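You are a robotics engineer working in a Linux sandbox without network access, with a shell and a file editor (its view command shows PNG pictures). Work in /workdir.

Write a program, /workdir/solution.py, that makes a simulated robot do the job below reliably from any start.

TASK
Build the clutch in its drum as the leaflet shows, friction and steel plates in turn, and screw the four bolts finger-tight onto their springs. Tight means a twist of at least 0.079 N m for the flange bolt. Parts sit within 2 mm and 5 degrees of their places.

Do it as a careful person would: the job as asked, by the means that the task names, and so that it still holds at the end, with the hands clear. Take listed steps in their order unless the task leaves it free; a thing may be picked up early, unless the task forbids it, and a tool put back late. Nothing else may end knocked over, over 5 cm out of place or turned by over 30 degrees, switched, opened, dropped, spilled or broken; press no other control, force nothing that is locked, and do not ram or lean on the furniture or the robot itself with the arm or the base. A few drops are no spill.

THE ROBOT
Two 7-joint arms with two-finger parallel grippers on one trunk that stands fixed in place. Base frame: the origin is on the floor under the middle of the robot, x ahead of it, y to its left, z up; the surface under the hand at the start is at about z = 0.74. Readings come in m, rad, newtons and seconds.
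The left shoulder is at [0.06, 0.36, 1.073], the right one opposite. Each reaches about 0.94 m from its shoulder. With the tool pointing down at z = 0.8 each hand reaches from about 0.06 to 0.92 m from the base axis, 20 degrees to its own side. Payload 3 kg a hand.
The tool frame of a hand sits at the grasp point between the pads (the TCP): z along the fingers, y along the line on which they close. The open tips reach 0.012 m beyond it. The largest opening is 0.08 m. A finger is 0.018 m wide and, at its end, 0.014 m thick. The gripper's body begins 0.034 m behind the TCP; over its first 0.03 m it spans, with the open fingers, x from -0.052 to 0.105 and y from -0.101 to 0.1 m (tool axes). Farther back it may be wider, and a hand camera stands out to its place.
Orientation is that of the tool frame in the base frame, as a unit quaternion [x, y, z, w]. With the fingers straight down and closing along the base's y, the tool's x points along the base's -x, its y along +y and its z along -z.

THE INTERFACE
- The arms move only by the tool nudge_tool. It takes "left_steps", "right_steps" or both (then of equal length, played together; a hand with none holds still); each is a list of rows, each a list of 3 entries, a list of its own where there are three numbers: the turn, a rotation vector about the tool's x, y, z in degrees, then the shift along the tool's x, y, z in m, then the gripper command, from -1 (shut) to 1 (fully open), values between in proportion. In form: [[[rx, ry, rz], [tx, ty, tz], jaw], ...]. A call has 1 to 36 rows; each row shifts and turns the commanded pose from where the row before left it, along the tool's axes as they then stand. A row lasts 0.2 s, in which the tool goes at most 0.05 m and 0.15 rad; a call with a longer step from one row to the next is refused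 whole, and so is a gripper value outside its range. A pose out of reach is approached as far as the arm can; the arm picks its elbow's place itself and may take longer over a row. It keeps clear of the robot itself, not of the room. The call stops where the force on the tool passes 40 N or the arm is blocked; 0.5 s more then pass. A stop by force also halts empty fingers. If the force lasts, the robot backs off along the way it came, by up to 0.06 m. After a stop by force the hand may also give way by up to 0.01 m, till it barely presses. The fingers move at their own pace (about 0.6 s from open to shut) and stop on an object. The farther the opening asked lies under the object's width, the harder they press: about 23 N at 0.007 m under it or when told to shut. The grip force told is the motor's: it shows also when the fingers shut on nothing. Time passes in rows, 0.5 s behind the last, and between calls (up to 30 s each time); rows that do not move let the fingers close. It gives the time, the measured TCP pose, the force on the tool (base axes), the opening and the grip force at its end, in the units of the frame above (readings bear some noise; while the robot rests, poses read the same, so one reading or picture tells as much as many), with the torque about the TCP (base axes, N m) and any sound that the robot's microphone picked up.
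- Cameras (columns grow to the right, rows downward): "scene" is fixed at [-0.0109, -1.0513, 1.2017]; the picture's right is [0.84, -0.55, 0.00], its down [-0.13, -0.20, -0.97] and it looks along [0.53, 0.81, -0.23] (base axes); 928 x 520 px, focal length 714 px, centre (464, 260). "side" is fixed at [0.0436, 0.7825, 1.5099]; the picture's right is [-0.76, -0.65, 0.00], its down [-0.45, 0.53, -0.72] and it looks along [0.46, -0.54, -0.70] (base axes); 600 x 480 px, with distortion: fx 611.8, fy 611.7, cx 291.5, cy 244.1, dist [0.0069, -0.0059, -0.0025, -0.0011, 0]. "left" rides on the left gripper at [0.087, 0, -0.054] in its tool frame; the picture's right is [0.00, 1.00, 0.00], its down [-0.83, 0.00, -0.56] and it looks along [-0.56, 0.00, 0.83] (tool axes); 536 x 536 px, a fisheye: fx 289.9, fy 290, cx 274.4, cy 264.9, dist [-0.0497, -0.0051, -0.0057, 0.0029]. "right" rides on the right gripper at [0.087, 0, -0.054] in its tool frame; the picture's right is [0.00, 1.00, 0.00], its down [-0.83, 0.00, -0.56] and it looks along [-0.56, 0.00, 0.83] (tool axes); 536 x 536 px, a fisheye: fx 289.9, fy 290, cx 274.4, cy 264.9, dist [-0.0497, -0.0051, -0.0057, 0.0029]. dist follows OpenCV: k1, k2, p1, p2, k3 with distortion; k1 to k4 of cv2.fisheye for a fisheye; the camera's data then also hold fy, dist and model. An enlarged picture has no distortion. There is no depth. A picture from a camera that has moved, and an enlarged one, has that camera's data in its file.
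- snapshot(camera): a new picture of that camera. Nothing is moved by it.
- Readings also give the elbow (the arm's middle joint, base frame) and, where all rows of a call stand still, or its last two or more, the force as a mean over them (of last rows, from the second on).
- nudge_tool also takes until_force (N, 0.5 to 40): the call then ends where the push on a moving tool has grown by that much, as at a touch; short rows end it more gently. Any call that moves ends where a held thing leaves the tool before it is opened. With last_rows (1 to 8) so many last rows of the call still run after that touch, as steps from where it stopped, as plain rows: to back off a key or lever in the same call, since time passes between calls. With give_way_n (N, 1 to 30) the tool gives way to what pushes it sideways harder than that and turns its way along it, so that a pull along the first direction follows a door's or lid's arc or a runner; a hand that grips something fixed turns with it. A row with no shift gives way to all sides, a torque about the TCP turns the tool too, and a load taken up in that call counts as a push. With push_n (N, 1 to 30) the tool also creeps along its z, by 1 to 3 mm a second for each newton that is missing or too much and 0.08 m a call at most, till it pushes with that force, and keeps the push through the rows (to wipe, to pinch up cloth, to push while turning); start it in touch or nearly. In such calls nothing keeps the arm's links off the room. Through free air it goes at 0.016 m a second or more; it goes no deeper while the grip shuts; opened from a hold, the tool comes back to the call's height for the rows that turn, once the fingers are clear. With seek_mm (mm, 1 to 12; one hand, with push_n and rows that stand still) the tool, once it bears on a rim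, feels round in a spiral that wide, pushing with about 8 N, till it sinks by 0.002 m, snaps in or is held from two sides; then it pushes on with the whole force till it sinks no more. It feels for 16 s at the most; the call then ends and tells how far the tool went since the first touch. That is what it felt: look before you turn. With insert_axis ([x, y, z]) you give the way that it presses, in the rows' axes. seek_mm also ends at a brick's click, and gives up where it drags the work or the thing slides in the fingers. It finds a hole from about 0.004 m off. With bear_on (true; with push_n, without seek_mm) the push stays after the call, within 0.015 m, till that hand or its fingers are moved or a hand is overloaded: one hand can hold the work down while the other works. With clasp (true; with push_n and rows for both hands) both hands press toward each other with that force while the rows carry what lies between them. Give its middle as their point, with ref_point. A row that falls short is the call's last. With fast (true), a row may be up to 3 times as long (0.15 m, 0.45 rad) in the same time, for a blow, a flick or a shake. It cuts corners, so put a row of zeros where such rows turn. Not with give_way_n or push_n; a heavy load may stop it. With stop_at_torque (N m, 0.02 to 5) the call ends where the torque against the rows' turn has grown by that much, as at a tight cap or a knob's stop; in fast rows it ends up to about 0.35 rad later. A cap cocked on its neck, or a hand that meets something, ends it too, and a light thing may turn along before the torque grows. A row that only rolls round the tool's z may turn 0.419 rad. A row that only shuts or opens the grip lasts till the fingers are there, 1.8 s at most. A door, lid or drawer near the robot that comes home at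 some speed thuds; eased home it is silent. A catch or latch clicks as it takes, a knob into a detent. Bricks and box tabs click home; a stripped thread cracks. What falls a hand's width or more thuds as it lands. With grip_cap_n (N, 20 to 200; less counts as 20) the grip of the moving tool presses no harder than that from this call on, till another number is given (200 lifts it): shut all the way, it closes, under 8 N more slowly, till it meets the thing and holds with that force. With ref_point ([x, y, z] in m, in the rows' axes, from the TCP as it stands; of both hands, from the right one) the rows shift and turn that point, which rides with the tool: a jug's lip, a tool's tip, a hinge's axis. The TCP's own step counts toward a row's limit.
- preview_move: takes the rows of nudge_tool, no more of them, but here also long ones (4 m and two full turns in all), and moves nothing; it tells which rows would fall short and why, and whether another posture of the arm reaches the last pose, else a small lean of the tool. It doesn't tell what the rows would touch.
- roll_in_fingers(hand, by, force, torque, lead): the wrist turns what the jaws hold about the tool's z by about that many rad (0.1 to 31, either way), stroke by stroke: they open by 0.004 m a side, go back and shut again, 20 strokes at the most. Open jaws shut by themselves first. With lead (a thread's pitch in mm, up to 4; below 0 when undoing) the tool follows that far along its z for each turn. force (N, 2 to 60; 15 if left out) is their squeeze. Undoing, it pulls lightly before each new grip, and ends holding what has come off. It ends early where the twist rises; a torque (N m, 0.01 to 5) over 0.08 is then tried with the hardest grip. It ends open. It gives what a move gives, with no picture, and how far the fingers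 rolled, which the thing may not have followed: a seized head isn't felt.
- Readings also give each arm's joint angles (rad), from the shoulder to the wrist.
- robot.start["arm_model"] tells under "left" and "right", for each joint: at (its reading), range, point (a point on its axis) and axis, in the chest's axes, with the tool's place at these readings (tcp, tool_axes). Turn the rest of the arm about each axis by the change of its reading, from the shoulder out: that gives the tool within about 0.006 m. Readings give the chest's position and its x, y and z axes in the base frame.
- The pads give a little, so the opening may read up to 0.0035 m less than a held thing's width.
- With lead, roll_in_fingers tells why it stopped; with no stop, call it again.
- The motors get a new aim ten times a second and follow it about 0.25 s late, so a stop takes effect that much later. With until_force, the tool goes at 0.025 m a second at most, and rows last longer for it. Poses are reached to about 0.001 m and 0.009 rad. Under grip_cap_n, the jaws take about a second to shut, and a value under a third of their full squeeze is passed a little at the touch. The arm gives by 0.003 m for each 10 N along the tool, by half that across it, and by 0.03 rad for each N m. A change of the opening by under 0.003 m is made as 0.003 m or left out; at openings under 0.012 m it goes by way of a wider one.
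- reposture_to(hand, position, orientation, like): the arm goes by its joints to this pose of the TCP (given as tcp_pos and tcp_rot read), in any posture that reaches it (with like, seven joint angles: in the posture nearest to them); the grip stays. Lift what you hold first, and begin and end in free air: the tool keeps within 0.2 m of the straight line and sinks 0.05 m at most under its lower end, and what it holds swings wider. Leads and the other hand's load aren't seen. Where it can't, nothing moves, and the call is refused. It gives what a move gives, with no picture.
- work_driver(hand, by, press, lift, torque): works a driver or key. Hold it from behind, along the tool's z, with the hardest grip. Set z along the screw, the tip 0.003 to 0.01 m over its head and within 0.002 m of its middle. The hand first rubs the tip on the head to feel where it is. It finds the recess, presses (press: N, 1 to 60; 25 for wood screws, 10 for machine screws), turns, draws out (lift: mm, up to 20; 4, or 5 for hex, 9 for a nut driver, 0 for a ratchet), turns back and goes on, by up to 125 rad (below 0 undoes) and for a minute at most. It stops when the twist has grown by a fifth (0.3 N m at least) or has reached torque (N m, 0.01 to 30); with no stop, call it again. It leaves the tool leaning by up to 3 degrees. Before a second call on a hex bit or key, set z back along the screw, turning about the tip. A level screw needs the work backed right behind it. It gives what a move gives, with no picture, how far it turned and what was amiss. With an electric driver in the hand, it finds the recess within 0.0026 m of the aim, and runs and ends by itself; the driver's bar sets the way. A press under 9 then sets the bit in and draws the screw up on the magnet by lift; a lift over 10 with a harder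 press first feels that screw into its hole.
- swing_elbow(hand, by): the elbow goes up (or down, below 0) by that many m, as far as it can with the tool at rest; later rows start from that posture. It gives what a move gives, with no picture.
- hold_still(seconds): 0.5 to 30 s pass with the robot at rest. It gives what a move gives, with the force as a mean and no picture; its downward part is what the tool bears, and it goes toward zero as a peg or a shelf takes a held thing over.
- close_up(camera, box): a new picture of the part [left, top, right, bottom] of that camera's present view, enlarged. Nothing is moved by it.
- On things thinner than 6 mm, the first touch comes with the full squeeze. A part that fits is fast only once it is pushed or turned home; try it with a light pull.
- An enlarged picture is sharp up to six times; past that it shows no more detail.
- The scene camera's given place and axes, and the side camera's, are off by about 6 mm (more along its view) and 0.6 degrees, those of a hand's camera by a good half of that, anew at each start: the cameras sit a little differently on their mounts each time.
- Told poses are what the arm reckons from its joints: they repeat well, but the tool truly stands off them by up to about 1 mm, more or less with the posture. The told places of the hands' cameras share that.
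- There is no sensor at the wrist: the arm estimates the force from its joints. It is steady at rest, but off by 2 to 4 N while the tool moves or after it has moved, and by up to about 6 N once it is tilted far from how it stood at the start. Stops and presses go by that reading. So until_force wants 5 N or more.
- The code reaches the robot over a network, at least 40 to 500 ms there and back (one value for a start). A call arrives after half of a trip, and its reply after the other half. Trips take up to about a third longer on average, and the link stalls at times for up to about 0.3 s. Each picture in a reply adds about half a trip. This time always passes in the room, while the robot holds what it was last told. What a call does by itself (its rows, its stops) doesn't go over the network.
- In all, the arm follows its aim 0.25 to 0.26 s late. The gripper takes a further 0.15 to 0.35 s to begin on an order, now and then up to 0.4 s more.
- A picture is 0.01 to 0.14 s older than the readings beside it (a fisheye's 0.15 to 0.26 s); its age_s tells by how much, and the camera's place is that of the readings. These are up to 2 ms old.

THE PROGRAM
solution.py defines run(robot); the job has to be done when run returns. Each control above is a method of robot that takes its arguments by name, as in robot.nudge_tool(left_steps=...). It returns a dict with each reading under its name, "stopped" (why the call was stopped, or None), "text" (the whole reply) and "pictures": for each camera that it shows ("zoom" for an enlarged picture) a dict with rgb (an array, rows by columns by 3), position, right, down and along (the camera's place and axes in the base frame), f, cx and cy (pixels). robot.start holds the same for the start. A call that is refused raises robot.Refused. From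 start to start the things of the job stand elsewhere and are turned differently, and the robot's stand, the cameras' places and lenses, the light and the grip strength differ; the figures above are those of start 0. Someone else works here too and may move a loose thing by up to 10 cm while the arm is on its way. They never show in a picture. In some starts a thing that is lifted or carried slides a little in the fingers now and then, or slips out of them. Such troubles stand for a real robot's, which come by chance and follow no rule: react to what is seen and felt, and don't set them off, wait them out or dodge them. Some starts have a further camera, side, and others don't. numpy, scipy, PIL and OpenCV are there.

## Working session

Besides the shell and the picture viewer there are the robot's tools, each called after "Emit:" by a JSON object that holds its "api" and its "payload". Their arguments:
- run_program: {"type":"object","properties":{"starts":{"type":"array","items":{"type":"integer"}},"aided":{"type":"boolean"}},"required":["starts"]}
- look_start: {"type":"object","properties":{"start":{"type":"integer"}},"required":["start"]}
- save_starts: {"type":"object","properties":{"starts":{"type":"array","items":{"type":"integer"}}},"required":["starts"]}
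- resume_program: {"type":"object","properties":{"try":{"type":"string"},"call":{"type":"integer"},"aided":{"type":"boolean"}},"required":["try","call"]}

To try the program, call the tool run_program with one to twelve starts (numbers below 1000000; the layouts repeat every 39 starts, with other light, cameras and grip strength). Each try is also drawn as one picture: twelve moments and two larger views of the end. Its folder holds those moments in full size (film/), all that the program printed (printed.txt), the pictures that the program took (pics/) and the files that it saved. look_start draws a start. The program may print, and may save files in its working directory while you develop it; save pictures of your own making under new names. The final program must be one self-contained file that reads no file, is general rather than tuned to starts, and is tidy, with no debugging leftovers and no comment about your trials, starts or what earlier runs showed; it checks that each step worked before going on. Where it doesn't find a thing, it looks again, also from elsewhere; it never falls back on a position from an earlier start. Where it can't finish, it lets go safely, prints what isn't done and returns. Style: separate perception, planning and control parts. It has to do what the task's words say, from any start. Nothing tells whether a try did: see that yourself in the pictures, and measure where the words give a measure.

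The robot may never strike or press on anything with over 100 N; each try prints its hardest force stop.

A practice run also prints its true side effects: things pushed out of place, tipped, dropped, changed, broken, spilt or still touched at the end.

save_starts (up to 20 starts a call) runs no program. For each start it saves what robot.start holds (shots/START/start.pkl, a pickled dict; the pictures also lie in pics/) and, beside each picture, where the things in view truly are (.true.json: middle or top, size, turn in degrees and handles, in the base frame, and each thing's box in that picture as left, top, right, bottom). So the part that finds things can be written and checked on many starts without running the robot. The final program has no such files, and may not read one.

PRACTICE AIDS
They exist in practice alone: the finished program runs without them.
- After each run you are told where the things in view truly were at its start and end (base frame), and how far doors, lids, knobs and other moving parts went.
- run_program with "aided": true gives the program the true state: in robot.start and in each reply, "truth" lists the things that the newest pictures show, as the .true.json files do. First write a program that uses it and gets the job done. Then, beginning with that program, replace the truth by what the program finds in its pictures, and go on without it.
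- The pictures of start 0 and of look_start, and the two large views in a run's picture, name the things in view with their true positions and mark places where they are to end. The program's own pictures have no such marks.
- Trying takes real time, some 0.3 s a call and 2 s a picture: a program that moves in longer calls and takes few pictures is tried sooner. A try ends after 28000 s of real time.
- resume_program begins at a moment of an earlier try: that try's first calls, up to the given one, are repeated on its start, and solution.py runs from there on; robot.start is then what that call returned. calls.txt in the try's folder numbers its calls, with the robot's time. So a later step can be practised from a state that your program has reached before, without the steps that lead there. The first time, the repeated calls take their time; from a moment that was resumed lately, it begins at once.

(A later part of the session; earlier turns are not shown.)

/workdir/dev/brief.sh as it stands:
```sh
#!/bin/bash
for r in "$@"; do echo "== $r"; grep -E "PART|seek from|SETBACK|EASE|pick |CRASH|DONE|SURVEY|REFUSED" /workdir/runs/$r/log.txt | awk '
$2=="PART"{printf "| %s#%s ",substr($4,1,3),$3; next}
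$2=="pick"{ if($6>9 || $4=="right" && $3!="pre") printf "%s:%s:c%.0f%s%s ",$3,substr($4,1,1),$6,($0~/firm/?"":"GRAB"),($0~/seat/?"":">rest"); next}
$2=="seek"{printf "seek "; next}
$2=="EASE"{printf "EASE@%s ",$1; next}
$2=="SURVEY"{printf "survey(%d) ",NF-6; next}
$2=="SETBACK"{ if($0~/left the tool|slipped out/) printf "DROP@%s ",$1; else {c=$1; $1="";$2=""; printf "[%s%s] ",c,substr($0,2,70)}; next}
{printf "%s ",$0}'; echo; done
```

Emit:
{"api": "run_program", "payload": {"starts": [107,155,95,60,61,63,75,79]}}

```text
start 107: the program ran to its end; ended at 2020 s after 604 calls; force stops 0; side effects: none; picture: runs/029_start107/film.png
truly, at the start (base frame, m): splined hub middle [0.498, 0.237, 0.763], turned 10.0 degrees; brown friction plate middle [0.606, 0.399, 0.758], turned -93.0 degrees; steel plate middle [0.656, -0.084, 0.758], turned -85.0 degrees; brown friction plate middle [0.614, 0.547, 0.758], turned -79.0 degrees; steel plate middle [0.656, -0.225, 0.758], turned -75.0 degrees; brown friction plate middle [0.758, 0.392, 0.758], turned -65.0 degrees; steel plate middle [0.808, -0.084, 0.758], turned -65.0 degrees; brown friction plate middle [0.765, 0.54, 0.758], turned -51.0 degrees; webbed pressure plate middle [0.879, -0.296, 0.757], turned -143.0 degrees; lifter pin middle [0.863, 0.039, 0.753], turned -110.0 degrees; blue spring middle [0.573, 0.042, 0.762], turned 94.0 degrees; blue spring middle [0.719, 0.277, 0.753], turned 26.0 degrees; blue spring middle [0.766, 0.075, 0.761], turned 83.0 degrees; blue spring middle [0.679, 0.251, 0.753], turned 79.0 degrees; flange bolt middle [0.528, -0.059, 0.754], turned -180.0 degrees; flange bolt middle [0.53, 0.037, 0.754], turned 143.0 degrees
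truly, at the end (base frame, m): splined hub middle [0.797, 0.15, 0.797], turned 90.0 degrees; brown friction plate middle [0.797, 0.15, 0.784], turned 0.0 degrees; steel plate middle [0.797, 0.151, 0.782], turned 0.0 degrees; brown friction plate middle [0.798, 0.15, 0.793], turned 180.0 degrees; steel plate middle [0.797, 0.151, 0.786], turned 0.0 degrees; brown friction plate middle [0.797, 0.15, 0.779], turned 45.0 degrees; steel plate middle [0.797, 0.151, 0.791], turned 30.0 degrees; brown friction plate middle [0.797, 0.15, 0.788], turned -135.0 degrees; webbed pressure plate middle [0.797, 0.15, 0.806], turned 180.0 degrees; lifter pin middle [0.797, 0.15, 0.804], turned 95.0 degrees; blue spring middle [0.816, 0.169, 0.817], turned 118.0 degrees; blue spring middle [0.778, 0.132, 0.817], turned 42.0 degrees; blue spring middle [0.816, 0.131, 0.817], turned 33.0 degrees; blue spring middle [0.778, 0.169, 0.817], turned 79.0 degrees; flange bolt middle [0.778, 0.131, 0.826], turned 123.0 degrees; flange bolt middle [0.816, 0.131, 0.826], turned 136.0 degrees
The clutch is built and its four bolts are tight.

start 155: the program ran to its end; ended at 2678 s after 837 calls; force stops 0; side effects: none; picture: runs/029_start155/film.png
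truly, at the start (base frame, m): splined hub middle [0.532, 0.281, 0.763], turned 81.0 degrees; brown friction plate middle [0.606, 0.431, 0.758], turned -90.0 degrees; steel plate middle [0.606, -0.034, 0.758], turned -85.0 degrees; brown friction plate middle [0.606, 0.579, 0.758], turned -76.0 degrees; steel plate middle [0.606, -0.175, 0.758], turned -75.0 degrees; brown friction plate middle [0.758, 0.431, 0.758], turned -62.0 degrees; steel plate middle [0.758, -0.034, 0.758], turned -65.0 degrees; brown friction plate middle [0.758, 0.579, 0.758], turned -48.0 degrees; webbed pressure plate middle [0.781, -0.195, 0.76], turned -108.0 degrees; lifter pin middle [0.493, -0.079, 0.753], turned 57.0 degrees; blue spring middle [0.643, 0.303, 0.753], turned 68.0 degrees; blue spring middle [0.624, 0.241, 0.753], turned -107.0 degrees; blue spring middle [0.779, 0.315, 0.753], turned 55.0 degrees; blue spring middle [0.804, 0.098, 0.748], turned -4.0 degrees; flange bolt middle [0.687, 0.319, 0.754], turned -167.0 degrees; flange bolt middle [0.456, 0.115, 0.754], turned -125.0 degrees
truly, at the end (base frame, m): splined hub middle [0.747, 0.2, 0.797], turned 90.0 degrees; brown friction plate middle [0.747, 0.2, 0.779], turned 0.0 degrees; steel plate middle [0.747, 0.2, 0.782], turned 0.0 degrees; brown friction plate middle [0.747, 0.2, 0.793], turned 0.0 degrees; steel plate middle [0.747, 0.2, 0.791], turned 0.0 degrees; brown friction plate middle [0.747, 0.2, 0.784], turned -90.0 degrees; steel plate middle [0.747, 0.2, 0.786], turned 30.0 degrees; brown friction plate middle [0.747, 0.2, 0.788], turned -135.0 degrees; webbed pressure plate middle [0.747, 0.2, 0.806], turned -1.0 degrees; lifter pin middle [0.747, 0.2, 0.804], turned 57.0 degrees; blue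 spring middle [0.728, 0.219, 0.817], turned 69.0 degrees; blue spring middle [0.728, 0.181, 0.817], turned -102.0 degrees; blue spring middle [0.766, 0.219, 0.817], turned 10.0 degrees; blue spring middle [0.766, 0.181, 0.817], turned -61.0 degrees; flange bolt middle [0.728, 0.181, 0.826], turned 178.0 degrees; flange bolt middle [0.728, 0.219, 0.826], turned 164.0 degrees
Setback: a part slipped out of the left hand.
Setback: a part slipped out of the left hand.
Setback: the fingers did not close on the spring.
Setback: the spring cannot be brought to the drum.
Setback: a part slipped out of the left hand.
The clutch is built and its four bolts are tight.

start 95: the program ran to its end; ended at 2443 s after 870 calls; force stops 0; side effects: none; picture: runs/029_start95/film.png
truly, at the start (base frame, m): splined hub middle [0.617, 0.177, 0.763], turned -81.0 degrees; brown friction plate middle [0.652, 0.342, 0.758], turned -93.0 degrees; steel plate middle [0.656, -0.134, 0.758], turned -85.0 degrees; brown friction plate middle [0.659, 0.49, 0.758], turned -79.0 degrees; steel plate middle [0.656, -0.275, 0.758], turned -75.0 degrees; brown friction plate middle [0.804, 0.335, 0.758], turned -65.0 degrees; steel plate middle [0.808, -0.134, 0.758], turned -65.0 degrees; brown friction plate middle [0.811, 0.483, 0.758], turned -51.0 degrees; webbed pressure plate middle [0.823, -0.304, 0.76], turned 164.0 degrees; lifter pin middle [0.524, -0.091, 0.753], turned 142.0 degrees; blue spring middle [0.534, 0.289, 0.753], turned -32.0 degrees; blue spring middle [0.642, 0.071, 0.762], turned -109.0 degrees; blue spring middle [0.509, 0.026, 0.753], turned 178.0 degrees; blue spring middle [0.836, 0.03, 0.761], turned 171.0 degrees; flange bolt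 middle [0.795, 0.005, 0.754], turned -16.0 degrees; flange bolt middle [0.735, -0.007, 0.754], turned -38.0 degrees
truly, at the end (base frame, m): splined hub middle [0.797, 0.1, 0.797], turned 0.0 degrees; brown friction plate middle [0.797, 0.1, 0.779], turned -1.0 degrees; steel plate middle [0.796, 0.1, 0.782], turned -90.0 degrees; brown friction plate middle [0.797, 0.1, 0.788], turned -90.0 degrees; steel plate middle [0.797, 0.1, 0.791], turned 0.0 degrees; brown friction plate middle [0.797, 0.1, 0.793], turned -91.0 degrees; steel plate middle [0.797, 0.1, 0.786], turned -60.0 degrees; brown friction plate middle [0.797, 0.1, 0.784], turned -135.0 degrees; webbed pressure plate middle [0.797, 0.1, 0.806], turned -1.0 degrees; lifter pin middle [0.797, 0.1, 0.804], turned 145.0 degrees; blue spring middle [0.778, 0.12, 0.817], turned -36.0 degrees; blue spring middle [0.815, 0.119, 0.817], turned -105.0 degrees; blue spring middle [0.778, 0.081, 0.817], turned 174.0 degrees; blue spring middle [0.815, 0.08, 0.817], turned 25.0 degrees; flange bolt middle [0.816, 0.119, 0.826], turned -73.0 degrees; flange bolt middle [0.778, 0.081, 0.826], turned -117.0 degrees
Setback: the friction plate cannot be brought to the drum.
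Setback: the friction plate cannot be brought to the drum.
Setback: the friction plate cannot be brought to the drum.
Setback: the friction plate cannot be brought to the drum.
Setback: the friction plate cannot be brought to the drum.
Setback: the friction plate cannot be brought to the drum.
Setback: the friction plate cannot be brought to the drum.
The clutch is built and its four bolts are tight.

start 60: the program ran to its end; ended at 2547 s after 810 calls; force stops 0; side effects: none; picture: runs/029_start60/film.png
truly, at the start (base frame, m): splined hub middle [0.624, 0.227, 0.763], turned -89.0 degrees; brown friction plate middle [0.639, 0.403, 0.758], turned -86.0 degrees; steel plate middle [0.635, -0.091, 0.758], turned -88.0 degrees; brown friction plate middle [0.629, 0.551, 0.758], turned -72.0 degrees; steel plate middle [0.628, -0.232, 0.758], turned -78.0 degrees; brown friction plate middle [0.79, 0.414, 0.758], turned -58.0 degrees; steel plate middle [0.787, -0.099, 0.758], turned -68.0 degrees; brown friction plate middle [0.78, 0.562, 0.758], turned -44.0 degrees; webbed pressure plate middle [0.826, -0.306, 0.758], turned -9.0 degrees; lifter pin middle [0.669, 0.019, 0.762], turned 171.0 degrees; blue spring middle [0.523, 0.289, 0.753], turned 61.0 degrees; blue spring middle [0.489, 0.171, 0.753], turned 144.0 degrees; blue spring middle [0.787, 0.012, 0.753], turned -141.0 degrees; blue spring middle [0.724, 0.198, 0.761], turned -125.0 degrees; flange bolt middle [0.52, -0.093, 0.754], turned -18.0 degrees; flange bolt middle [0.525, 0.08, 0.754], turned -49.0 degrees
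truly, at the end (base frame, m): splined hub middle [0.797, 0.15, 0.797], turned -91.0 degrees; brown friction plate middle [0.797, 0.15, 0.779], turned 0.0 degrees; steel plate middle [0.797, 0.15, 0.782], turned -1.0 degrees; brown friction plate middle [0.797, 0.15, 0.788], turned 0.0 degrees; steel plate middle [0.797, 0.15, 0.786], turned -1.0 degrees; brown friction plate middle [0.797, 0.15, 0.793], turned -135.0 degrees; steel plate middle [0.797, 0.15, 0.791], turned 30.0 degrees; brown friction plate middle [0.797, 0.15, 0.784], turned -135.0 degrees; webbed pressure plate middle [0.797, 0.15, 0.806], turned 88.0 degrees; lifter pin middle [0.797, 0.15, 0.804], turned 165.0 degrees; blue spring middle [0.777, 0.132, 0.817], turned 63.0 degrees; blue spring middle [0.778, 0.17, 0.817], turned 140.0 degrees; blue spring middle [0.815, 0.13, 0.817], turned 141.0 degrees; blue spring middle [0.816, 0.168, 0.817], turned -99.0 degrees; flange bolt middle [0.777, 0.131, 0.826], turned -59.0 degrees; flange bolt middle [0.778, 0.17, 0.826], turned -131.0 degrees
Setback: a part slipped out of the left hand.
Setback: the pressure plate does not go into its place.
Setback: a part slipped out of the left hand.
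The clutch is built and its four bolts are tight.

start 61: the program ran to its end; ended at 2215 s after 708 calls; force stops 0; side effects: none; picture: runs/029_start61/film.png
truly, at the start (base frame, m): splined hub middle [0.637, 0.256, 0.763], turned -86.0 degrees; brown friction plate middle [0.653, 0.406, 0.758], turned -87.0 degrees; steel plate middle [0.651, -0.097, 0.758], turned -85.0 degrees; brown friction plate middle [0.645, 0.554, 0.758], turned -73.0 degrees; steel plate middle [0.651, -0.237, 0.758], turned -75.0 degrees; brown friction plate middle [0.805, 0.414, 0.758], turned -59.0 degrees; steel plate middle [0.803, -0.097, 0.758], turned -65.0 degrees; brown friction plate middle [0.797, 0.562, 0.758], turned -45.0 degrees; webbed pressure plate middle [0.891, -0.248, 0.759], turned 83.0 degrees; lifter pin middle [0.497, 0.111, 0.753], turned -129.0 degrees; blue spring middle [0.445, 0.078, 0.753], turned 32.0 degrees; blue spring middle [0.526, 0.277, 0.753], turned 120.0 degrees; blue spring middle [0.773, 0.074, 0.761], turned -99.0 degrees; blue spring middle [0.542, 0.216, 0.753], turned -7.0 degrees; flange bolt middle [0.494, 0.043, 0.754], turned -16.0 degrees; flange bolt middle [0.741, 0.248, 0.754], turned 176.0 degrees
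truly, at the end (base frame, m): splined hub middle [0.797, 0.15, 0.797], turned -90.0 degrees; brown friction plate middle [0.797, 0.15, 0.779], turned 0.0 degrees; steel plate middle [0.797, 0.15, 0.782], turned 0.0 degrees; brown friction plate middle [0.797, 0.15, 0.788], turned -90.0 degrees; steel plate middle [0.797, 0.15, 0.786], turned 1.0 degrees; brown friction plate middle [0.797, 0.15, 0.793], turned -135.0 degrees; steel plate middle [0.797, 0.15, 0.791], turned 31.0 degrees; brown friction plate middle [0.797, 0.15, 0.784], turned -135.0 degrees; webbed pressure plate middle [0.797, 0.15, 0.806], turned -1.0 degrees; lifter pin middle [0.797, 0.15, 0.804], turned -60.0 degrees; blue spring middle [0.778, 0.169, 0.817], turned 32.0 degrees; blue spring middle [0.816, 0.168, 0.817], turned 119.0 degrees; blue spring middle [0.816, 0.13, 0.817], turned -121.0 degrees; blue spring middle [0.778, 0.131, 0.817], turned 4.0 degrees; flange bolt middle [0.816, 0.131, 0.826], turned -7.0 degrees; flange bolt middle [0.778, 0.131, 0.826], turned -174.0 degrees
Setback: the lifter pin has moved.
Setback: a part slipped out of the left hand.
The clutch is built and its four bolts are tight.

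start 63: the program ran to its end; ended at 2310 s after 830 calls; force stops 0; side effects: none; picture: runs/029_start63/film.png
truly, at the start (base frame, m): splined hub middle [0.56, 0.351, 0.763], turned -83.0 degrees; brown friction plate middle [0.568, 0.525, 0.758], turned -92.0 degrees; steel plate middle [0.606, 0.015, 0.758], turned -85.0 degrees; brown friction plate middle [0.574, 0.673, 0.758], turned -78.0 degrees; steel plate middle [0.606, -0.125, 0.758], turned -75.0 degrees; brown friction plate middle [0.72, 0.52, 0.758], turned -64.0 degrees; steel plate middle [0.758, 0.015, 0.758], turned -65.0 degrees; brown friction plate middle [0.726, 0.668, 0.758], turned -50.0 degrees; webbed pressure plate middle [0.771, -0.154, 0.76], turned 45.0 degrees; lifter pin middle [0.8, 0.192, 0.761], turned -38.0 degrees; blue spring middle [0.482, 0.221, 0.753], turned -123.0 degrees; blue spring middle [0.682, 0.386, 0.753], turned -4.0 degrees; blue spring middle [0.477, 0.157, 0.753], turned -60.0 degrees; blue spring middle [0.783, 0.332, 0.761], turned 151.0 degrees; flange bolt middle [0.816, 0.286, 0.762], turned 22.0 degrees; flange bolt middle [0.729, 0.326, 0.762], turned -178.0 degrees
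truly, at the end (base frame, m): splined hub middle [0.747, 0.25, 0.797], turned -1.0 degrees; brown friction plate middle [0.747, 0.25, 0.779], turned 180.0 degrees; steel plate middle [0.747, 0.25, 0.782], turned 0.0 degrees; brown friction plate middle [0.747, 0.25, 0.788], turned 0.0 degrees; steel plate middle [0.747, 0.25, 0.791], turned 0.0 degrees; brown friction plate middle [0.747, 0.25, 0.793], turned -135.0 degrees; steel plate middle [0.747, 0.25, 0.786], turned 30.0 degrees; brown friction plate middle [0.747, 0.25, 0.784], turned -135.0 degrees; webbed pressure plate middle [0.747, 0.249, 0.806], turned -91.0 degrees; lifter pin middle [0.747, 0.25, 0.804], turned -7.0 degrees; blue spring middle [0.728, 0.269, 0.817], turned -125.0 degrees; blue spring middle [0.728, 0.231, 0.817], turned 70.0 degrees; blue spring middle [0.766, 0.268, 0.817], turned -137.0 degrees; blue spring middle [0.765, 0.23, 0.817], turned -71.0 degrees; flange bolt middle [0.766, 0.269, 0.826], turned -21.0 degrees; flange bolt middle [0.727, 0.231, 0.826], turned 180.0 degrees
Setback: a part slipped out of the right hand.
Setback: a part slipped out of the right hand.
Setback: a part slipped out of the right hand.
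Setback: a part slipped out of the left hand.
Setback: the fingers did not close on the spring.
The clutch is built and its four bolts are tight.

start 75: the program ran to its end; ended at 1972 s after 585 calls; force stops 0; side effects: none; picture: runs/029_start75/film.png
truly, at the start (base frame, m): splined hub middle [0.581, 0.173, 0.763], turned -173.0 degrees; brown friction plate middle [0.598, 0.353, 0.758], turned -78.0 degrees; steel plate middle [0.603, -0.153, 0.758], turned -84.0 degrees; brown friction plate middle [0.568, 0.498, 0.758], turned -64.0 degrees; steel plate middle [0.604, -0.294, 0.758], turned -74.0 degrees; brown friction plate middle [0.747, 0.384, 0.758], turned -50.0 degrees; steel plate middle [0.755, -0.152, 0.758], turned -65.0 degrees; brown friction plate middle [0.717, 0.529, 0.758], turned -36.0 degrees; webbed pressure plate middle [0.814, -0.323, 0.76], turned 33.0 degrees; lifter pin middle [0.726, 0.22, 0.753], turned -6.0 degrees; blue spring middle [0.632, 0.005, 0.762], turned -43.0 degrees; blue spring middle [0.45, 0.006, 0.753], turned 127.0 degrees; blue spring middle [0.735, 0.006, 0.753], turned -92.0 degrees; blue spring middle [0.814, 0.041, 0.761], turned 77.0 degrees; flange bolt middle [0.489, -0.039, 0.754], turned -122.0 degrees; flange bolt middle [0.457, -0.11, 0.754], turned -29.0 degrees
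truly, at the end (base frame, m): splined hub middle [0.747, 0.1, 0.797], turned 180.0 degrees; brown friction plate middle [0.747, 0.1, 0.779], turned 0.0 degrees; steel plate middle [0.747, 0.1, 0.782], turned -1.0 degrees; brown friction plate middle [0.747, 0.1, 0.788], turned 0.0 degrees; steel plate middle [0.747, 0.1, 0.791], turned -1.0 degrees; brown friction plate middle [0.747, 0.1, 0.793], turned 45.0 degrees; steel plate middle [0.748, 0.1, 0.786], turned -61.0 degrees; brown friction plate middle [0.747, 0.1, 0.784], turned 45.0 degrees; webbed pressure plate middle [0.747, 0.1, 0.806], turned 89.0 degrees; lifter pin middle [0.747, 0.1, 0.804], turned 46.0 degrees; blue spring middle [0.728, 0.081, 0.817], turned -44.0 degrees; blue spring middle [0.728, 0.119, 0.817], turned 126.0 degrees; blue spring middle [0.767, 0.119, 0.817], turned 19.0 degrees; blue spring middle [0.766, 0.08, 0.817], turned 48.0 degrees; flange bolt middle [0.728, 0.119, 0.826], turned 168.0 degrees; flange bolt middle [0.766, 0.081, 0.826], turned -4.0 degrees
The clutch is built and its four bolts are tight.

start 79: the program ran to its end; ended at 2661 s after 685 calls; force stops 0; side effects: none; picture: runs/029_start79/film.png
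truly, at the start (base frame, m): splined hub middle [0.48, 0.226, 0.763], turned -4.0 degrees; brown friction plate middle [0.605, 0.399, 0.758], turned -95.0 degrees; steel plate middle [0.644, -0.126, 0.758], turned -82.0 degrees; brown friction plate middle [0.618, 0.546, 0.758], turned -81.0 degrees; steel plate middle [0.651, -0.267, 0.758], turned -72.0 degrees; brown friction plate middle [0.757, 0.386, 0.758], turned -67.0 degrees; steel plate middle [0.795, -0.118, 0.758], turned -62.0 degrees; brown friction plate middle [0.769, 0.534, 0.758], turned -53.0 degrees; webbed pressure plate middle [0.802, -0.289, 0.76], turned 114.0 degrees; lifter pin middle [0.854, 0.273, 0.753], turned -73.0 degrees; blue spring middle [0.434, 0.084, 0.753], turned 73.0 degrees; blue spring middle [0.511, 0.007, 0.753], turned 151.0 degrees; blue spring middle [0.855, -0.005, 0.753], turned 162.0 degrees; blue spring middle [0.758, 0.231, 0.761], turned 23.0 degrees; flange bolt middle [0.851, 0.053, 0.754], turned 22.0 degrees; flange bolt middle [0.657, 0.144, 0.763], turned -176.0 degrees
truly, at the end (base frame, m): splined hub middle [0.797, 0.15, 0.797], turned -91.0 degrees; brown friction plate middle [0.797, 0.15, 0.784], turned 0.0 degrees; steel plate middle [0.798, 0.15, 0.782], turned -1.0 degrees; brown friction plate middle [0.797, 0.15, 0.793], turned 180.0 degrees; steel plate middle [0.797, 0.15, 0.791], turned 0.0 degrees; brown friction plate middle [0.797, 0.15, 0.779], turned -135.0 degrees; steel plate middle [0.798, 0.15, 0.786], turned 30.0 degrees; brown friction plate middle [0.797, 0.15, 0.788], turned -135.0 degrees; webbed pressure plate middle [0.797, 0.15, 0.806], turned -91.0 degrees; lifter pin middle [0.797, 0.15, 0.804], turned -98.0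 degrees; blue spring middle [0.779, 0.131, 0.817], turned 71.0 degrees; blue spring middle [0.779, 0.169, 0.817], turned 154.0 degrees; blue spring middle [0.816, 0.131, 0.817], turned 130.0 degrees; blue spring middle [0.817, 0.169, 0.817], turned 69.0 degrees; flange bolt middle [0.778, 0.131, 0.826], turned -43.0 degrees; flange bolt middle [0.817, 0.169, 0.826], turned -163.0 degrees
The clutch is built and its four bolts are tight.
```

```bash
cd /workdir; dev/brief.sh $(ls runs | grep ^029)
```

```text
== 029_start107
survey(18) | hub#0 | fri#1 | ste#2 | fri#3 | ste#4 | fri#5 | ste#6 ste:r:c11>rest | fri#7 | lif#8 lif:l:c49GRAB>rest | pre#9 pre:r:c15>rest | spr#10 | spr#11 | spr#12 | spr#13 | bol#14 | bol#15 | bol#16 | bol#17 c604 DONE left 0 t 2019.70 
== 029_start155
survey(18) | hub#0 | fri#1 | ste#2 | fri#3 | ste#4 DROP@c167 survey(14) | ste#4 | fri#5 | ste#6 | fri#7 | lif#8 | pre#9 pre:r:c10>rest DROP@c368 survey(9) | pre#9 | spr#10 spr:l:c41GRAB>rest [c449 the fingers did not close on the spring] survey(8) | spr#10 | spr#11 | spr#12 | spr#13 [c570 the spring cannot be brought to the drum] survey(5) | spr#13 spr:l:c41GRAB>rest DROP@c620 survey(5) | spr#13 spr:l:c44GRAB>rest spr:l:c14 | bol#14 | bol#15 | bol#16 | bol#17 c837 DONE left 0 t 2678.20 
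== 029_start60
survey(18) | hub#0 DROP@c76 survey(18) | hub#0 seek | fri#1 | ste#2 | fri#3 | ste#4 | fri#5 | ste#6 ste:r:c10>rest | fri#7 | lif#8 | pre#9 pre:r:c11>rest seek seek seek seek [c443 the pressure plate does not go into its place] survey(9) | pre#9 | spr#10 | spr#11 | spr#12 | spr#13 DROP@c604 survey(5) | spr#13 | bol#14 | bol#15 | bol#16 | bol#17 bol:l:c18 c810 DONE left 0 t 2547.10 
== 029_start61
survey(18) | hub#0 | fri#1 | ste#2 | fri#3 | ste#4 | fri#5 | ste#6 ste:r:c11>rest | fri#7 | lif#8 [c279 the lifter pin has moved] survey(10) | lif#8 lif:l:c26>rest | pre#9 pre:r:c15>rest DROP@c393 survey(9) | pre#9 | spr#10 | spr#11 | spr#12 | spr#13 | bol#14 | bol#15 | bol#16 | bol#17 c708 DONE left 0 t 2215.30 
== 029_start63
survey(18) | hub#0 | fri#1 | ste#2 | fri#3 | ste#4 | fri#5 | ste#6 ste:l:c9 | fri#7 | lif#8 | pre#9 pre:r:c10>rest DROP@c343 survey(9) | pre#9 pre:r:c10>rest DROP@c385 survey(9) | pre#9 pre:r:c10>rest DROP@c438 survey(9) | pre#9 DROP@c480 survey(9) | pre#9 | spr#10 | spr#11 | spr#12 [c604 the fingers did not close on the spring] survey(6) | spr#12 | spr#13 | bol#14 | bol#15 | bol#16 | bol#17 bol:l:c10 c830 DONE left 0 t 2309.60 
== 029_start75
survey(18) | hub#0 | fri#1 | ste#2 EASE@c137 EASE@c148 | fri#3 | ste#4 ste:r:c6 | fri#5 | ste#6 ste:l:c10 | fri#7 | lif#8 seek | pre#9 | spr#10 | spr#11 | spr#12 | spr#13 spr:l:c15 | bol#14 | bol#15 | bol#16 | bol#17 c585 DONE left 0 t 1971.80 
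== 029_start79
survey(18) | hub#0 bol:l:c41GRAB>rest | fri#1 | ste#2 EASE@c149 | fri#3 | ste#4 ste:r:c11>rest | fri#5 | ste#6 ste:l:c11 | fri#7 | lif#8 | pre#9 pre:r:c10>rest | spr#10 | spr#11 | spr#12 | spr#13 spr:l:c13 | bol#14 bol:r:c12 | bol#15 | bol#16 | bol#17 bol:l:c31GRAB>rest bol:l:c47>rest bol:l:c33>rest bol:l:c10 c685 DONE left 0 t 2660.30 
== 029_start95
survey(18) | hub#0 | fri#1 | ste#2 EASE@c129 | fri#3 | ste#4 ste:r:c11>rest | fri#5 | ste#6 ste:r:c13 | fri#7 [c261 the friction plate cannot be brought to the drum] survey(11) | fri#7 [c292 the friction plate cannot be brought to the drum] survey(10) | fri#7 [c323 the friction plate cannot be brought to the drum] survey(11) | fri#7 [c374 the friction plate cannot be brought to the drum] survey(11) | fri#7 [c410 the friction plate cannot be brought to the drum] survey(10) | fri#7 [c442 the friction plate cannot be brought to the drum] survey(11) | fri#7 [c477 the friction plate cannot be brought to the drum] survey(11) | fri#7 | lif#8 | pre#9 pre:r:c10>rest | spr#10 | spr#11 | spr#12 | spr#13 spr:r:c53GRAB>rest | bol#14 | bol#15 | bol#16 | bol#17 bol:l:c10 c870 DONE left 0 t 2443.00 
```

```bash
cd /workdir && ls && wc -l src/*.py && cat build.sh && ls dev && ls runs 2>/dev/null | tail -20
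```

```text
__pycache__
build.sh
dev
mont.py
pics
runs
shots
solution.py
src
start0
summ.py
  116 src/a_geometry.py
  251 src/b_shapes.py
  301 src/c_vision.py
  309 src/d_scene.py
  354 src/e_planning.py
  126 src/f_control.py
  419 src/g_job.py
 1876 total
#!/bin/bash
# usage: build.sh [extra dev files]
cd /workdir; cat src/[a-y]_*.py "$@" > solution.py; python -m py_compile solution.py && wc -l solution.py
brief.sh
cal1.py
cal2.pkl
cal2.py
cal3.py
cal4.py
cal5.pkl
cal5.py
debug.py
drops.py
e1.py
e2.py
e2lib.py
e3.py
e4.py
e5.py
e6.py
e7.py
e8.py
ed.py
g1.py
g2.py
g3.py
g4.py
g_job_018.py.bak
hard.py
lay.py
lg.sh
mem.py
mkstate.py
multi.py
noscrew.py
ov.py
pfit.py
r1.py
releaf.py
s1.py
s2.py
show.py
simplan.py
st.py
stats.py
surveyonly.py
tools.py
vis0.py
why.py
x1.py
x2.py
x3.py
x4.py
xlib.py
027_start34
027_start35
027_start36
027_start38
027_start39
027_start40
028_start116
028_start29
028_start38
028_start56
028_start68
028_start77
029_start107
029_start155
029_start60
029_start61
029_start63
029_start75
029_start79
029_start95
```

```bash
cd /workdir && cat src/e_planning.py
```

```text
# ======================================================================================
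# Planning: where the parts belong, how they can be gripped, and where the hands can go
# ======================================================================================

# Heights over the drum's foot: where a part is lined up, where it is let go, and how far short of that it may stop.
Fitting = collections.namedtuple("Fitting", "hover release short")
FITTINGS = {HUB: Fitting(72, 33.1, 2), FRICTION: Fitting(87, 69, 2), STEEL: Fitting(87, 69.5, 2),
            PIN: Fitting(64, 50.6, 3), COVER: Fitting(86, 54.2, 3), SPRING: Fitting(87, 63.8, 6), BOLT: Fitting(95, 77.2, 1.5)}
STACK_FOOT, PLATE_PITCH, BOLT_HOME = 37.3, {FRICTION: 2.9, STEEL: 1.7}, 71.3

Grasp = collections.namedtuple("Grasp", "cost tool width firm press", defaults=(True, 0))
Transfer = collections.namedtuple("Transfer", "cost side thing grasp start goal to_seat", defaults=6 * [None])


def built_in(shape, seat, scene):
    """The next part of that shape as it sits in the end, once it has been let go over that seat."""
    height = BOLT_HOME if shape is BOLT else FITTINGS[shape].release
    if shape in PLATE_PITCH:
        height = STACK_FOOT + sum(PLATE_PITCH.get(thing.shape, 0) for thing in scene.built)
    return Thing(shape, scene.drum.pose @ at_height(seat, height), seat=at_height(seat, height))


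def seats(shape, built):
    """Where the fingers may put the next part of that shape, in the drum's frame. Bolts go in crosswise."""
    if shape not in (SPRING, BOLT):
        return [shift(FITTINGS[shape].release * Z)]
    taken = [place(thing.seat) * (1, 1, 0) for thing in built if thing.shape is shape]
    free = [post for post in POSTS if all(length(post - other) > 5 for other in taken)]
    return [shift(post + FITTINGS[shape].release * Z) for post in ([-taken[0]] if shape is BOLT and len(taken) == 1 else free)]


def pinch(lowest, pitch, aside=0.0, reach=0.0, roll=0.0):
    """A tool pose in a part's frame: the pads come down to `lowest`, and their middle is `aside` off the grip line."""
    middle = lowest + 8 * np.cos(np.radians(pitch)) + 9 * abs(np.sin(np.radians(pitch)))
    return shift((aside, reach, middle)) @ DOWN @ turn((roll, pitch, 0)) @ shift((8 - TIP) * Z)


def stem_grasps(width, foot, top, needed, depths):
    """Grips on a round or six-sided stretch of a small part, of which the pads should cover the needed length."""
    heights, found = span(foot, top, 0.25), []
    for lowest, pitch, aside in itertools.product(depths, spread(90, 5), spread(8, 2)):
        tool = pinch(lowest, pitch, aside)
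        x, _, z = carry(inverse(tool), heights[:, None] * Z).T
        covered = np.clip(np.min([9 - abs(x), TIP - z, z + 5], axis=0) / 3, 0, 1).mean() * (top - foot) / needed
        if covered > 0.45:
            cost = abs(pitch) / 12 + abs(aside) / 5 + abs(lowest - depths[0]) / 4 + 8 * max(0, 1 - covered)
            found.append(Grasp(cost, tool, width))
    return found


def flange_grasps(width, height):
    return [Grasp(10 - depth / 2 + abs(aside) / 4, shift(height * Z) @ DOWN @ turn(pitch * Y) @ shift((aside, 0, depth - TIP)), width)
            for pitch in spread(150, 10) for depth in (4, 5.5, 7) for aside in spread(5, 2.5)]


@functools.cache
def grasps(shape):
    """The ways to grip a shape, the surest first. Each holds for every turn in which the shape looks alike."""
    if shape in PLATE_PITCH:
        reach, width = (52.5, 17.5) if shape is FRICTION else (47.4, 13.2)
        found = [Grasp(cost + abs(roll) / 2 + abs(pitch) / 3, pinch(lowest, pitch, 0, reach, roll) @ way, width, press=2 * (lowest > 0))
                 for lowest, cost in ((-2.5, 0), (-1, 3), (0.6, 12)) for roll in (0, -6, 6) for pitch in spread(30, 10)
                 for way in spun(np.eye(4), 360, 180) if lowest < -2 or not (pitch or roll)]
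    elif shape is HUB:
        found = [Grasp(abs(pitch) / 6, turn(45 * Z) @ pinch(29.8, pitch), 64.4) for pitch in spread(21, 7)]
    elif shape is COVER:
        found = [Grasp(abs(pitch) / 10, pinch(14.8, pitch), 22.9) for pitch in spread(42, 7)]
    elif shape is PIN:
        found = stem_grasps(7.9, 9.1, 24, 8, (13, 10, 17)) + flange_grasps(18, 8)
    elif shape is BOLT:
        found = stem_grasps(12, 19.85, 27.85, 5.5, (20.5, 22.5)) + flange_grasps(19, 19)
    else:
        found = stem_grasps(16.4, 0, 26, 9, (15, 19, 11, 7, 3))
    return sorted(found, key=lambda grasp: grasp.cost)


def grabs(thing, relief):
    """Rough grips on a small thing that lies awkwardly. It may turn as the fingers close."""
    skin, found = carry(thing.pose, thing.shape.skin[::7]), []
    drawn_back = HAND_SKIN + grid(9, 9, 0, 0)[:, None] - (TIP + 7) * Z
    for yaw, pitch, roll in itertools.product(range(0, 360, 10), spread(45, 15), spread(30, 10)):
        frame = hand_pose(skin.mean(0), yaw, pitch) @ turn(roll * X)
        if relief.depth(carry(frame, drawn_back), 0).min() > 0:
            continue
        (x, y, z), on_thing = carry(inverse(frame), skin).T, inverse(thing.pose) @ frame
        for aside, depth in itertools.product(spread(9, 3), range(-7, 6, 2)):
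            between = (abs(x - aside) < 9) & (z < depth)
            if between.any() and (depth > 0 or depth - z[between].min() > 6.5):
                low, high = y[between].min(), y[between].max()
                cost = 16 + abs(roll) / 8 + abs(pitch) / 15 + abs(aside) / 2 - depth + (high - low) / 4
                found.append(Grasp(cost, on_thing @ shift((aside, (low + high) / 2, depth - TIP)), high - low, False))
    return sorted(found, key=lambda grasp: grasp.cost)


def gripped(shape, grasp, hold):
    """A part's pose in the tool frame once the fingers have shut: they centre it, and square a small one to their pads."""
    if shape.small and abs(hold[1, 2]) < 0.6:
        hold = swing(axis(hold), axis(hold) * (1, 0, 1)) @ hold
    return shift(-carry(hold, place(grasp.tool))[1] * Y) @ hold


def alike_poses(shape, pose, step):
    """All poses in which the shape offers the same hold to the fingers."""
    if shape.small and lean(pose) > 10:
        pose = pose @ turn(bearing(pose[2, :2]) * Z)
    ends = [pose]
    if shape in (SPRING, FRICTION, STEEL):
        ends = [end for end in (pose, pose @ shift(shape.height * Z) @ DOWN) if lean(end) < 125]
    return [way for end in ends for way in spun(end, 360, step if shape.small else shape.period)]


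def way_in(part, tool):
    """The direction in which the open fingers can leave a part, or come to it."""
    way = Z + 0.5 * axis(part)
    return unit(way - tool[:3, 1] * (way @ tool[:3, 1]))


def free_spots(relief, radius):
    """A few open places on the table that both hands reach."""
    spots = grid(20, 100, 180, 0) + (480, 0, relief.level + 1)
    room = sum(relief.depth(spots[:, None] + tube_skin(0, 0, 0, radius + more, 0, 0, 8)) < 0 for more in (15, 40, 70, 110))
    merit, found = np.where(room > 0, room - length(spots[:, :2] - (480, 0), axis=1) / 300, 0), []
    while merit.max() > 0 and len(found) < 3:
        found.append(spots[merit.argmax()] - Z)
        merit[length(spots - found[-1], axis=1) < 70] = 0
    return found


def rests(thing, scene, relief, attitude):
    """Poses in which a thing can be set down in that attitude, to be gripped anew. Plates go on empty rails."""
    shape = thing.shape
    if shape in PLATE_PITCH:
        empty = [rails.pose for rails in scene.rails if relief.depth(carry(raised(rails.pose, 2), shape.skin[::5]), 2) < 0]
        return [end for pose in sorted(empty, key=lambda pose: length(place(pose)[:2] * (1, 2)))[:1]
                if length(place(pose) - thing.middle) > 10 for end in alike_poses(shape, pose, 0)]
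    corners = carry(attitude, shape.hull)
    attitude = shift(-np.r_[corners[:, :2].mean(0), corners[:, 2].min()]) @ attitude
    return [way @ attitude for spot in free_spots(relief, shape.radius) for way in spun(shift(spot), 360, 30)]


def hand_pose(point, yaw, pitch=0.0):
    return shift(point) @ turn(yaw * Z) @ DOWN @ turn(pitch * Y)


class Reach:
    """What one arm can reach, and its straight ways between poses."""

    UPPER_ARM, FOREARM, STRETCH, WRIST_BACK, WRIST_ASIDE, ROLL = 326.6, 392.8, 719.4, 206.8, 88.0, 160.0
    BALL = unit(box_skin((-1, -1, -1), (1, 1, 1), 0.4))

    def __init__(self, start, side):
        self.shoulder = 1000 * np.add(start["chest position"], start["arm_model"][side]["point"][0])
        self.side, self.outward = side, 1 if side == "left" else -1

    def middle_yaw(self, point):
        """The yaw of the hand at which the last joint stands in the middle of its range."""
        return bearing(point - self.shoulder) - 45 * self.outward

    def yaw(self, tool):
        middle = self.middle_yaw(place(tool))
        return middle + wrap(heading(tool @ DOWN) - middle)

    def wrist(self, tool):
        """The point where forearm and wrist meet, and the way to it from the tool's axis."""
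        centre = place(tool) - self.WRIST_BACK * axis(tool)
        inward = unit(np.cross(axis(tool), np.cross(self.shoulder - centre, axis(tool))))
        return centre + self.WRIST_ASIDE * inward, inward

    def skin(self, tool, opening):
        """Points on the fingers, the hand and the wrist."""
        joint, inward = self.wrist(tool)
        across = 75 * np.cross(inward, axis(tool))
        return np.vstack([carry(tool, finger_skin(round(opening))), carry(tool, HAND_SKIN),
                          joint + 70 * self.BALL, joint + across + 50 * self.BALL, joint - across + 50 * self.BALL])

    def bend(self, tool):
        """By how much the hand is bent in from the forearm when the elbow is up. Below 0 the wrist may flip over."""
        outward = unit((place(tool) - self.shoulder) * (1, 1, 0))
        tilt = np.arctan2((axis(tool) * outward).sum(-1), -tool[..., 2, 2])
        ahead = ((place(tool) - self.shoulder) * outward).sum(-1) - self.WRIST_BACK * np.sin(tilt) - self.WRIST_ASIDE * np.cos(tilt)
        above = tool[..., 2, 3] - self.shoulder[2] - self.WRIST_BACK * tool[..., 2, 2] - self.WRIST_ASIDE * np.sin(tilt)
        away = np.hypot(ahead, above)
        fold = np.arccos(np.clip((self.FOREARM ** 2 + away ** 2 - self.UPPER_ARM ** 2) / (2 * self.FOREARM * away), -1, 1))
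        return 77.9 + np.degrees(np.arctan2(above, ahead) - fold - tilt)

    def strain(self, tool):
        """Near 0 where the arm is at ease, more towards its limits, and infinite beyond them."""
        tilt, spare = lean(tool @ DOWN), self.STRETCH - length(self.wrist(tool)[0] - self.shoulder, axis=-1)
        roll, bend = abs(self.yaw(tool) - self.middle_yaw(place(tool))) + tilt / 3, self.bend(tool)
        return np.where((spare < 3) | (roll > self.ROLL) | (tilt > 64) | (bend < 0), np.inf,
                        25 / np.maximum(3, spare) + np.maximum(0, roll - 120) / 30 + (tilt / 40) ** 2 + np.maximum(0, 15 - bend) / 6)

    def upright(self, point, yaw):
        """The hand with the middle of its pads at the point, leaning no more than it must to reach there."""
        outward = unit((point - self.shoulder) * (1, 1, 0))
        poses = [shift(point) @ turn(tilt * np.cross(outward, Z)) @ hand_pose((TIP - 4) * Z, yaw) for tilt in range(12)]
        return next((pose for pose in poses if length(self.wrist(pose)[0] - self.shoulder) < self.STRETCH - 6), poses[-1])

    def glide(self, start, goal, pace=1.0):
        """Poses for the rows of a straight move that starts and ends softly."""
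        ends = [np.r_[place(tool), rotation_of(swing(-Z, axis(tool))), self.yaw(tool)] for tool in (start, goal)]
        change = ends[1] - ends[0]
        count = int(max(length(change[:3]) / 30, (length(change[3:6]) + abs(change[6])) / 5.2) / pace) + 1
        shares = (1 - np.cos(np.pi * np.arange(1, count + 1) / count)) / 2
        return [shift(at[:3]) @ turn(at[3:6]) @ turn(at[6] * Z) @ DOWN for at in ends[0] + shares[:, None] * change]


class Planner:
    """Chooses poses and ways for one arm among the things on the table."""

    CROWDING = {8: 0, 5: 0.3, 3: 1, 2: 2, 1: 4, 0: 8, -1: np.inf}

    def __init__(self, reach, relief, tried=()):
        self.reach, self.relief, self.tried = reach, relief, tried

    def crowding(self, tool, opening):
        """0 with room all round the hand, more the tighter it gets, and infinite if it hits something."""
        if self.relief.depth(carry(tool, finger_skin(round(opening))), 0) > 0:
            return np.inf
        return self.CROWDING[self.relief.clearance(self.reach.skin(tool, opening))]

    def opening(self, tool, width):
        """How far to open the fingers round something of that width."""
        return min((width + more for more in (14, 10, 7, 5)), key=lambda opening: self.crowding(tool, opening) - opening / 10)

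    def awkwardness(self, thing, tools, firm):
        """What speaks against gripping a thing in these poses, apart from the room round it."""
        slope, steepest = abs(tools[:, 2, 1]), 0.36 if firm and thing.shape.small else 1
        cost = self.reach.strain(tools) + np.where(slope > steepest, np.inf, 6 * slope) + abs(self.reach.yaw(tools)) / 300
        if thing.shape is BOLT:
            cost += abs(wrap(bearing(tools[:, :3, 1] @ thing.pose[:3, :3]), 60)) / 12
        for other in self.tried:
            cost += 4 * (length(place(tools - other), axis=1) < 6) * (length((tools - other)[:, :3, :3], axis=(1, 2)) < 0.5)
        return cost

    def roomiest(self, parts, grasp, costs, limit):
        """Among the poses of a part, the one whose cost and crowding are least, if that is under the limit."""
        best = np.inf, None
        for index in np.argsort(costs):
            if costs[index] >= limit:
                break
            part, crowding = parts[index], 0
            for way in (0, 8, 16, 25) if lean(part) > 5 else (0,):
                if costs[index] + crowding < limit:
                    tool = shift(way * way_in(part, part @ grasp.tool)) @ part @ grasp.tool
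                    crowding = max(crowding, self.crowding(tool, grasp.width + 5))
            if costs[index] + crowding < limit:
                limit = costs[index] + crowding
                best = limit, part
        return best

    def transfer(self, thing, options, starts, ends, detours, best):
        """The best way to take a thing to one of the ends in one grip, if that beats the best so far."""
        for grasp in options:
            cost = grasp.cost + 2 * (self.reach.side == "right")
            if cost + 1 >= best.cost or len(ends) == 0:
                break
            picks = self.awkwardness(thing, starts @ grasp.tool, grasp.firm)
            puts = detours + self.reach.strain(ends @ grasp.tool) + abs(self.reach.yaw(ends @ grasp.tool)) / 120
            pick, start = self.roomiest(starts, grasp, cost + picks + puts.min(), best.cost)
            if start is not None:
                total, goal = self.roomiest(ends, grasp, pick - puts.min() + puts, best.cost)
                if goal is not None:
                    best = Transfer(total, self.reach.side, thing, grasp, start, goal)
        return best

    def refuge(self, thing, hold, scene):
        """Where to put a held thing that cannot go on: a plate goes back, anything else into the open."""
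        ends = [] if thing.shape in PLATE_PITCH else rests(thing, scene, self.relief, thing.pose)
        return min(ends, key=lambda end: self.reach.strain(end @ inverse(hold)) + self.crowding(raised(end, 5) @ inverse(hold), 40),
                   default=thing.pose)

    def viewpoints(self, points, distance, yaw, asides):
        """The cost of looking at the points, and the hand poses side by side that show them best."""
        def cost(tool):
            sight = unit(place(tool @ CAMERA_MOUNT) - points)
            hidden = self.relief.depth(points[:, None] + sight[:, None] * np.arange(12, 110, 2)[:, None], 1) > 0
            poor_sight = 12 * hidden.mean() + 15 * max(0, sight[:, 2].mean() - 0.92)
            return self.crowding(raised(tool, -15), 80) + 2 * self.reach.strain(tool) + poor_sight + abs(self.reach.yaw(tool) - yaw) / 150

        back = shift(-place(CAMERA_MOUNT) - distance * axis(turn(-17 * Y)))
        rows = [[hand_pose(points.mean(0), yaw + more, pitch) @ back @ shift(aside * Y) for aside in asides]
                for more in range(-180, 180, 30) for pitch in (0, 15, -15, -30)]
        return min(((np.mean([cost(tool) for tool in row]), row) for row in rows), key=lambda option: option[0])

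    def route(self, start, goal, opening, load):
        """Corners of a way up, over and down to the goal that keeps the hand and its load above everything."""
        def at(tool, height):
            return raised(tool, max(0, height - tool[2, 3]))

        options = []
        for inward in (0, 90, 180):
            corners = [start] + [shift(-inward * X) @ end for end in (start, goal) if inward] + [goal]
            tools = [start] + [tool for a, b in zip(corners, corners[1:]) for tool in self.reach.glide(a, b, 0.4)]
            height = 18 + max(tool[2, 3] + self.relief.depth(np.vstack([self.reach.skin(tool, opening), carry(tool, load)]))
                              for tool in tools)
            overreach = sum(np.isinf(self.reach.strain(at(tool, height))) for tool in tools)
            options.append((height + inward / 2 + 50 * overreach, [at(corner, height) for corner in corners] + [goal]))
        return min(options, key=lambda option: option[0])[1]


def plan_transfer(things, scene, reaches, tried, to_seat=True):
    """The best next move of any of the things: into its seat, or else to a place where it can be gripped better."""
    best = Transfer(np.inf)
    for thing in things:
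        shape, relief = thing.shape, scene.relief(thing)
        aims = [(0, end) for seat in seats(shape, scene.built) * to_seat for end in alike_poses(shape, scene.drum.pose @ seat, 15)]
        aims += [(7, end) for end in rests(thing, scene, relief, np.eye(4))]
        aims += [(slant / 3 - 2 * end[0, 2], end) for slant in shape.resting_leans if slant < lean(thing.pose) + 30
                 for attitude in spun(turn(slant * Y), 360, 180) for end in rests(thing, scene, relief, attitude)]
        detours, ends = (np.array([aim[k] for aim in aims]) for k in (0, 1))
        planners = [Planner(reach, relief, tried) for reach in reaches]
        for planner in planners:
            best = planner.transfer(thing, grasps(shape), np.array(alike_poses(shape, thing.pose, 10)), ends, detours, best)
        in_the_open = relief.depth(grid(5, 40, 40, 0) + (*thing.middle[:2], relief.level + 1)) < 0
        if shape.small and best.cost > (60 if in_the_open else 30):
            options, ends = grabs(thing, relief), np.reshape(rests(thing, scene, relief, thing.pose), (-1, 4, 4))
            for planner in planners:
                best = planner.transfer(thing, options, thing.pose[None], ends, 12 - 2 * ends[:, 0, 2], best)
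    return best._replace(to_seat=scene.on_drum(place(best.goal))) if best.thing else None


def plan_next(things, scene, reaches, tried):
    """The next move towards fitting one of the things. If none can be gripped, a neighbour is to be moved away."""
    def urgency(thing):
        """What lies on the drum goes first, then stray plates, and lying springs, which need the room between the posts."""
        stray = thing.shape in PLATE_PITCH and all(length(thing.middle - place(rails.pose)) > 15 for rails in scene.rails)
        return 2 * scene.on_drum(thing.middle, thing.shape.radius) + (stray or thing.shape is SPRING and lean(thing.pose) > 45)

    things = sorted(things, key=lambda thing: (-urgency(thing), lean(thing.pose) > 10, length(thing.middle - reaches[0].shoulder)))
    plans = (plan_transfer(list(group), scene, reaches, tried) for _, group in itertools.groupby(things, urgency))
    distances = {other: min(length(other.middle - thing.middle) - thing.shape.radius for thing in things) - other.shape.radius
                 for other in scene.loose if other not in things}
    clearings = (plan_transfer([other], scene, reaches, tried, to_seat=False)
                 for other in sorted(distances, key=distances.get) if distances[other] < 60)
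    return next(filter(None, itertools.chain(plans, clearings)), None)


def plan_ahead(scene, reaches, tried):
    """A move that takes a small part away from the drum before the growing clutch shuts it in."""
    later = copy.copy(scene)
    later.built = list(scene.built)
    for index, shape in list(enumerate(ORDER))[len(scene.built):]:
        for thing in scene.loose if shape.small and shape not in ORDER[index + 1:] else ():
            if thing.shape is shape and scene.on_drum(thing.middle, 100):
                later.loose = [thing]
                cost = (plan_transfer([thing], later, reaches, tried) or Transfer(np.inf)).cost
                move = cost > 16 and plan_transfer([thing], scene, reaches, tried, to_seat=False)
                if move and move.cost < cost - 3:
                    return move
        later.built.append(built_in(shape, seats(shape, later.built)[0], later))
    return None
```

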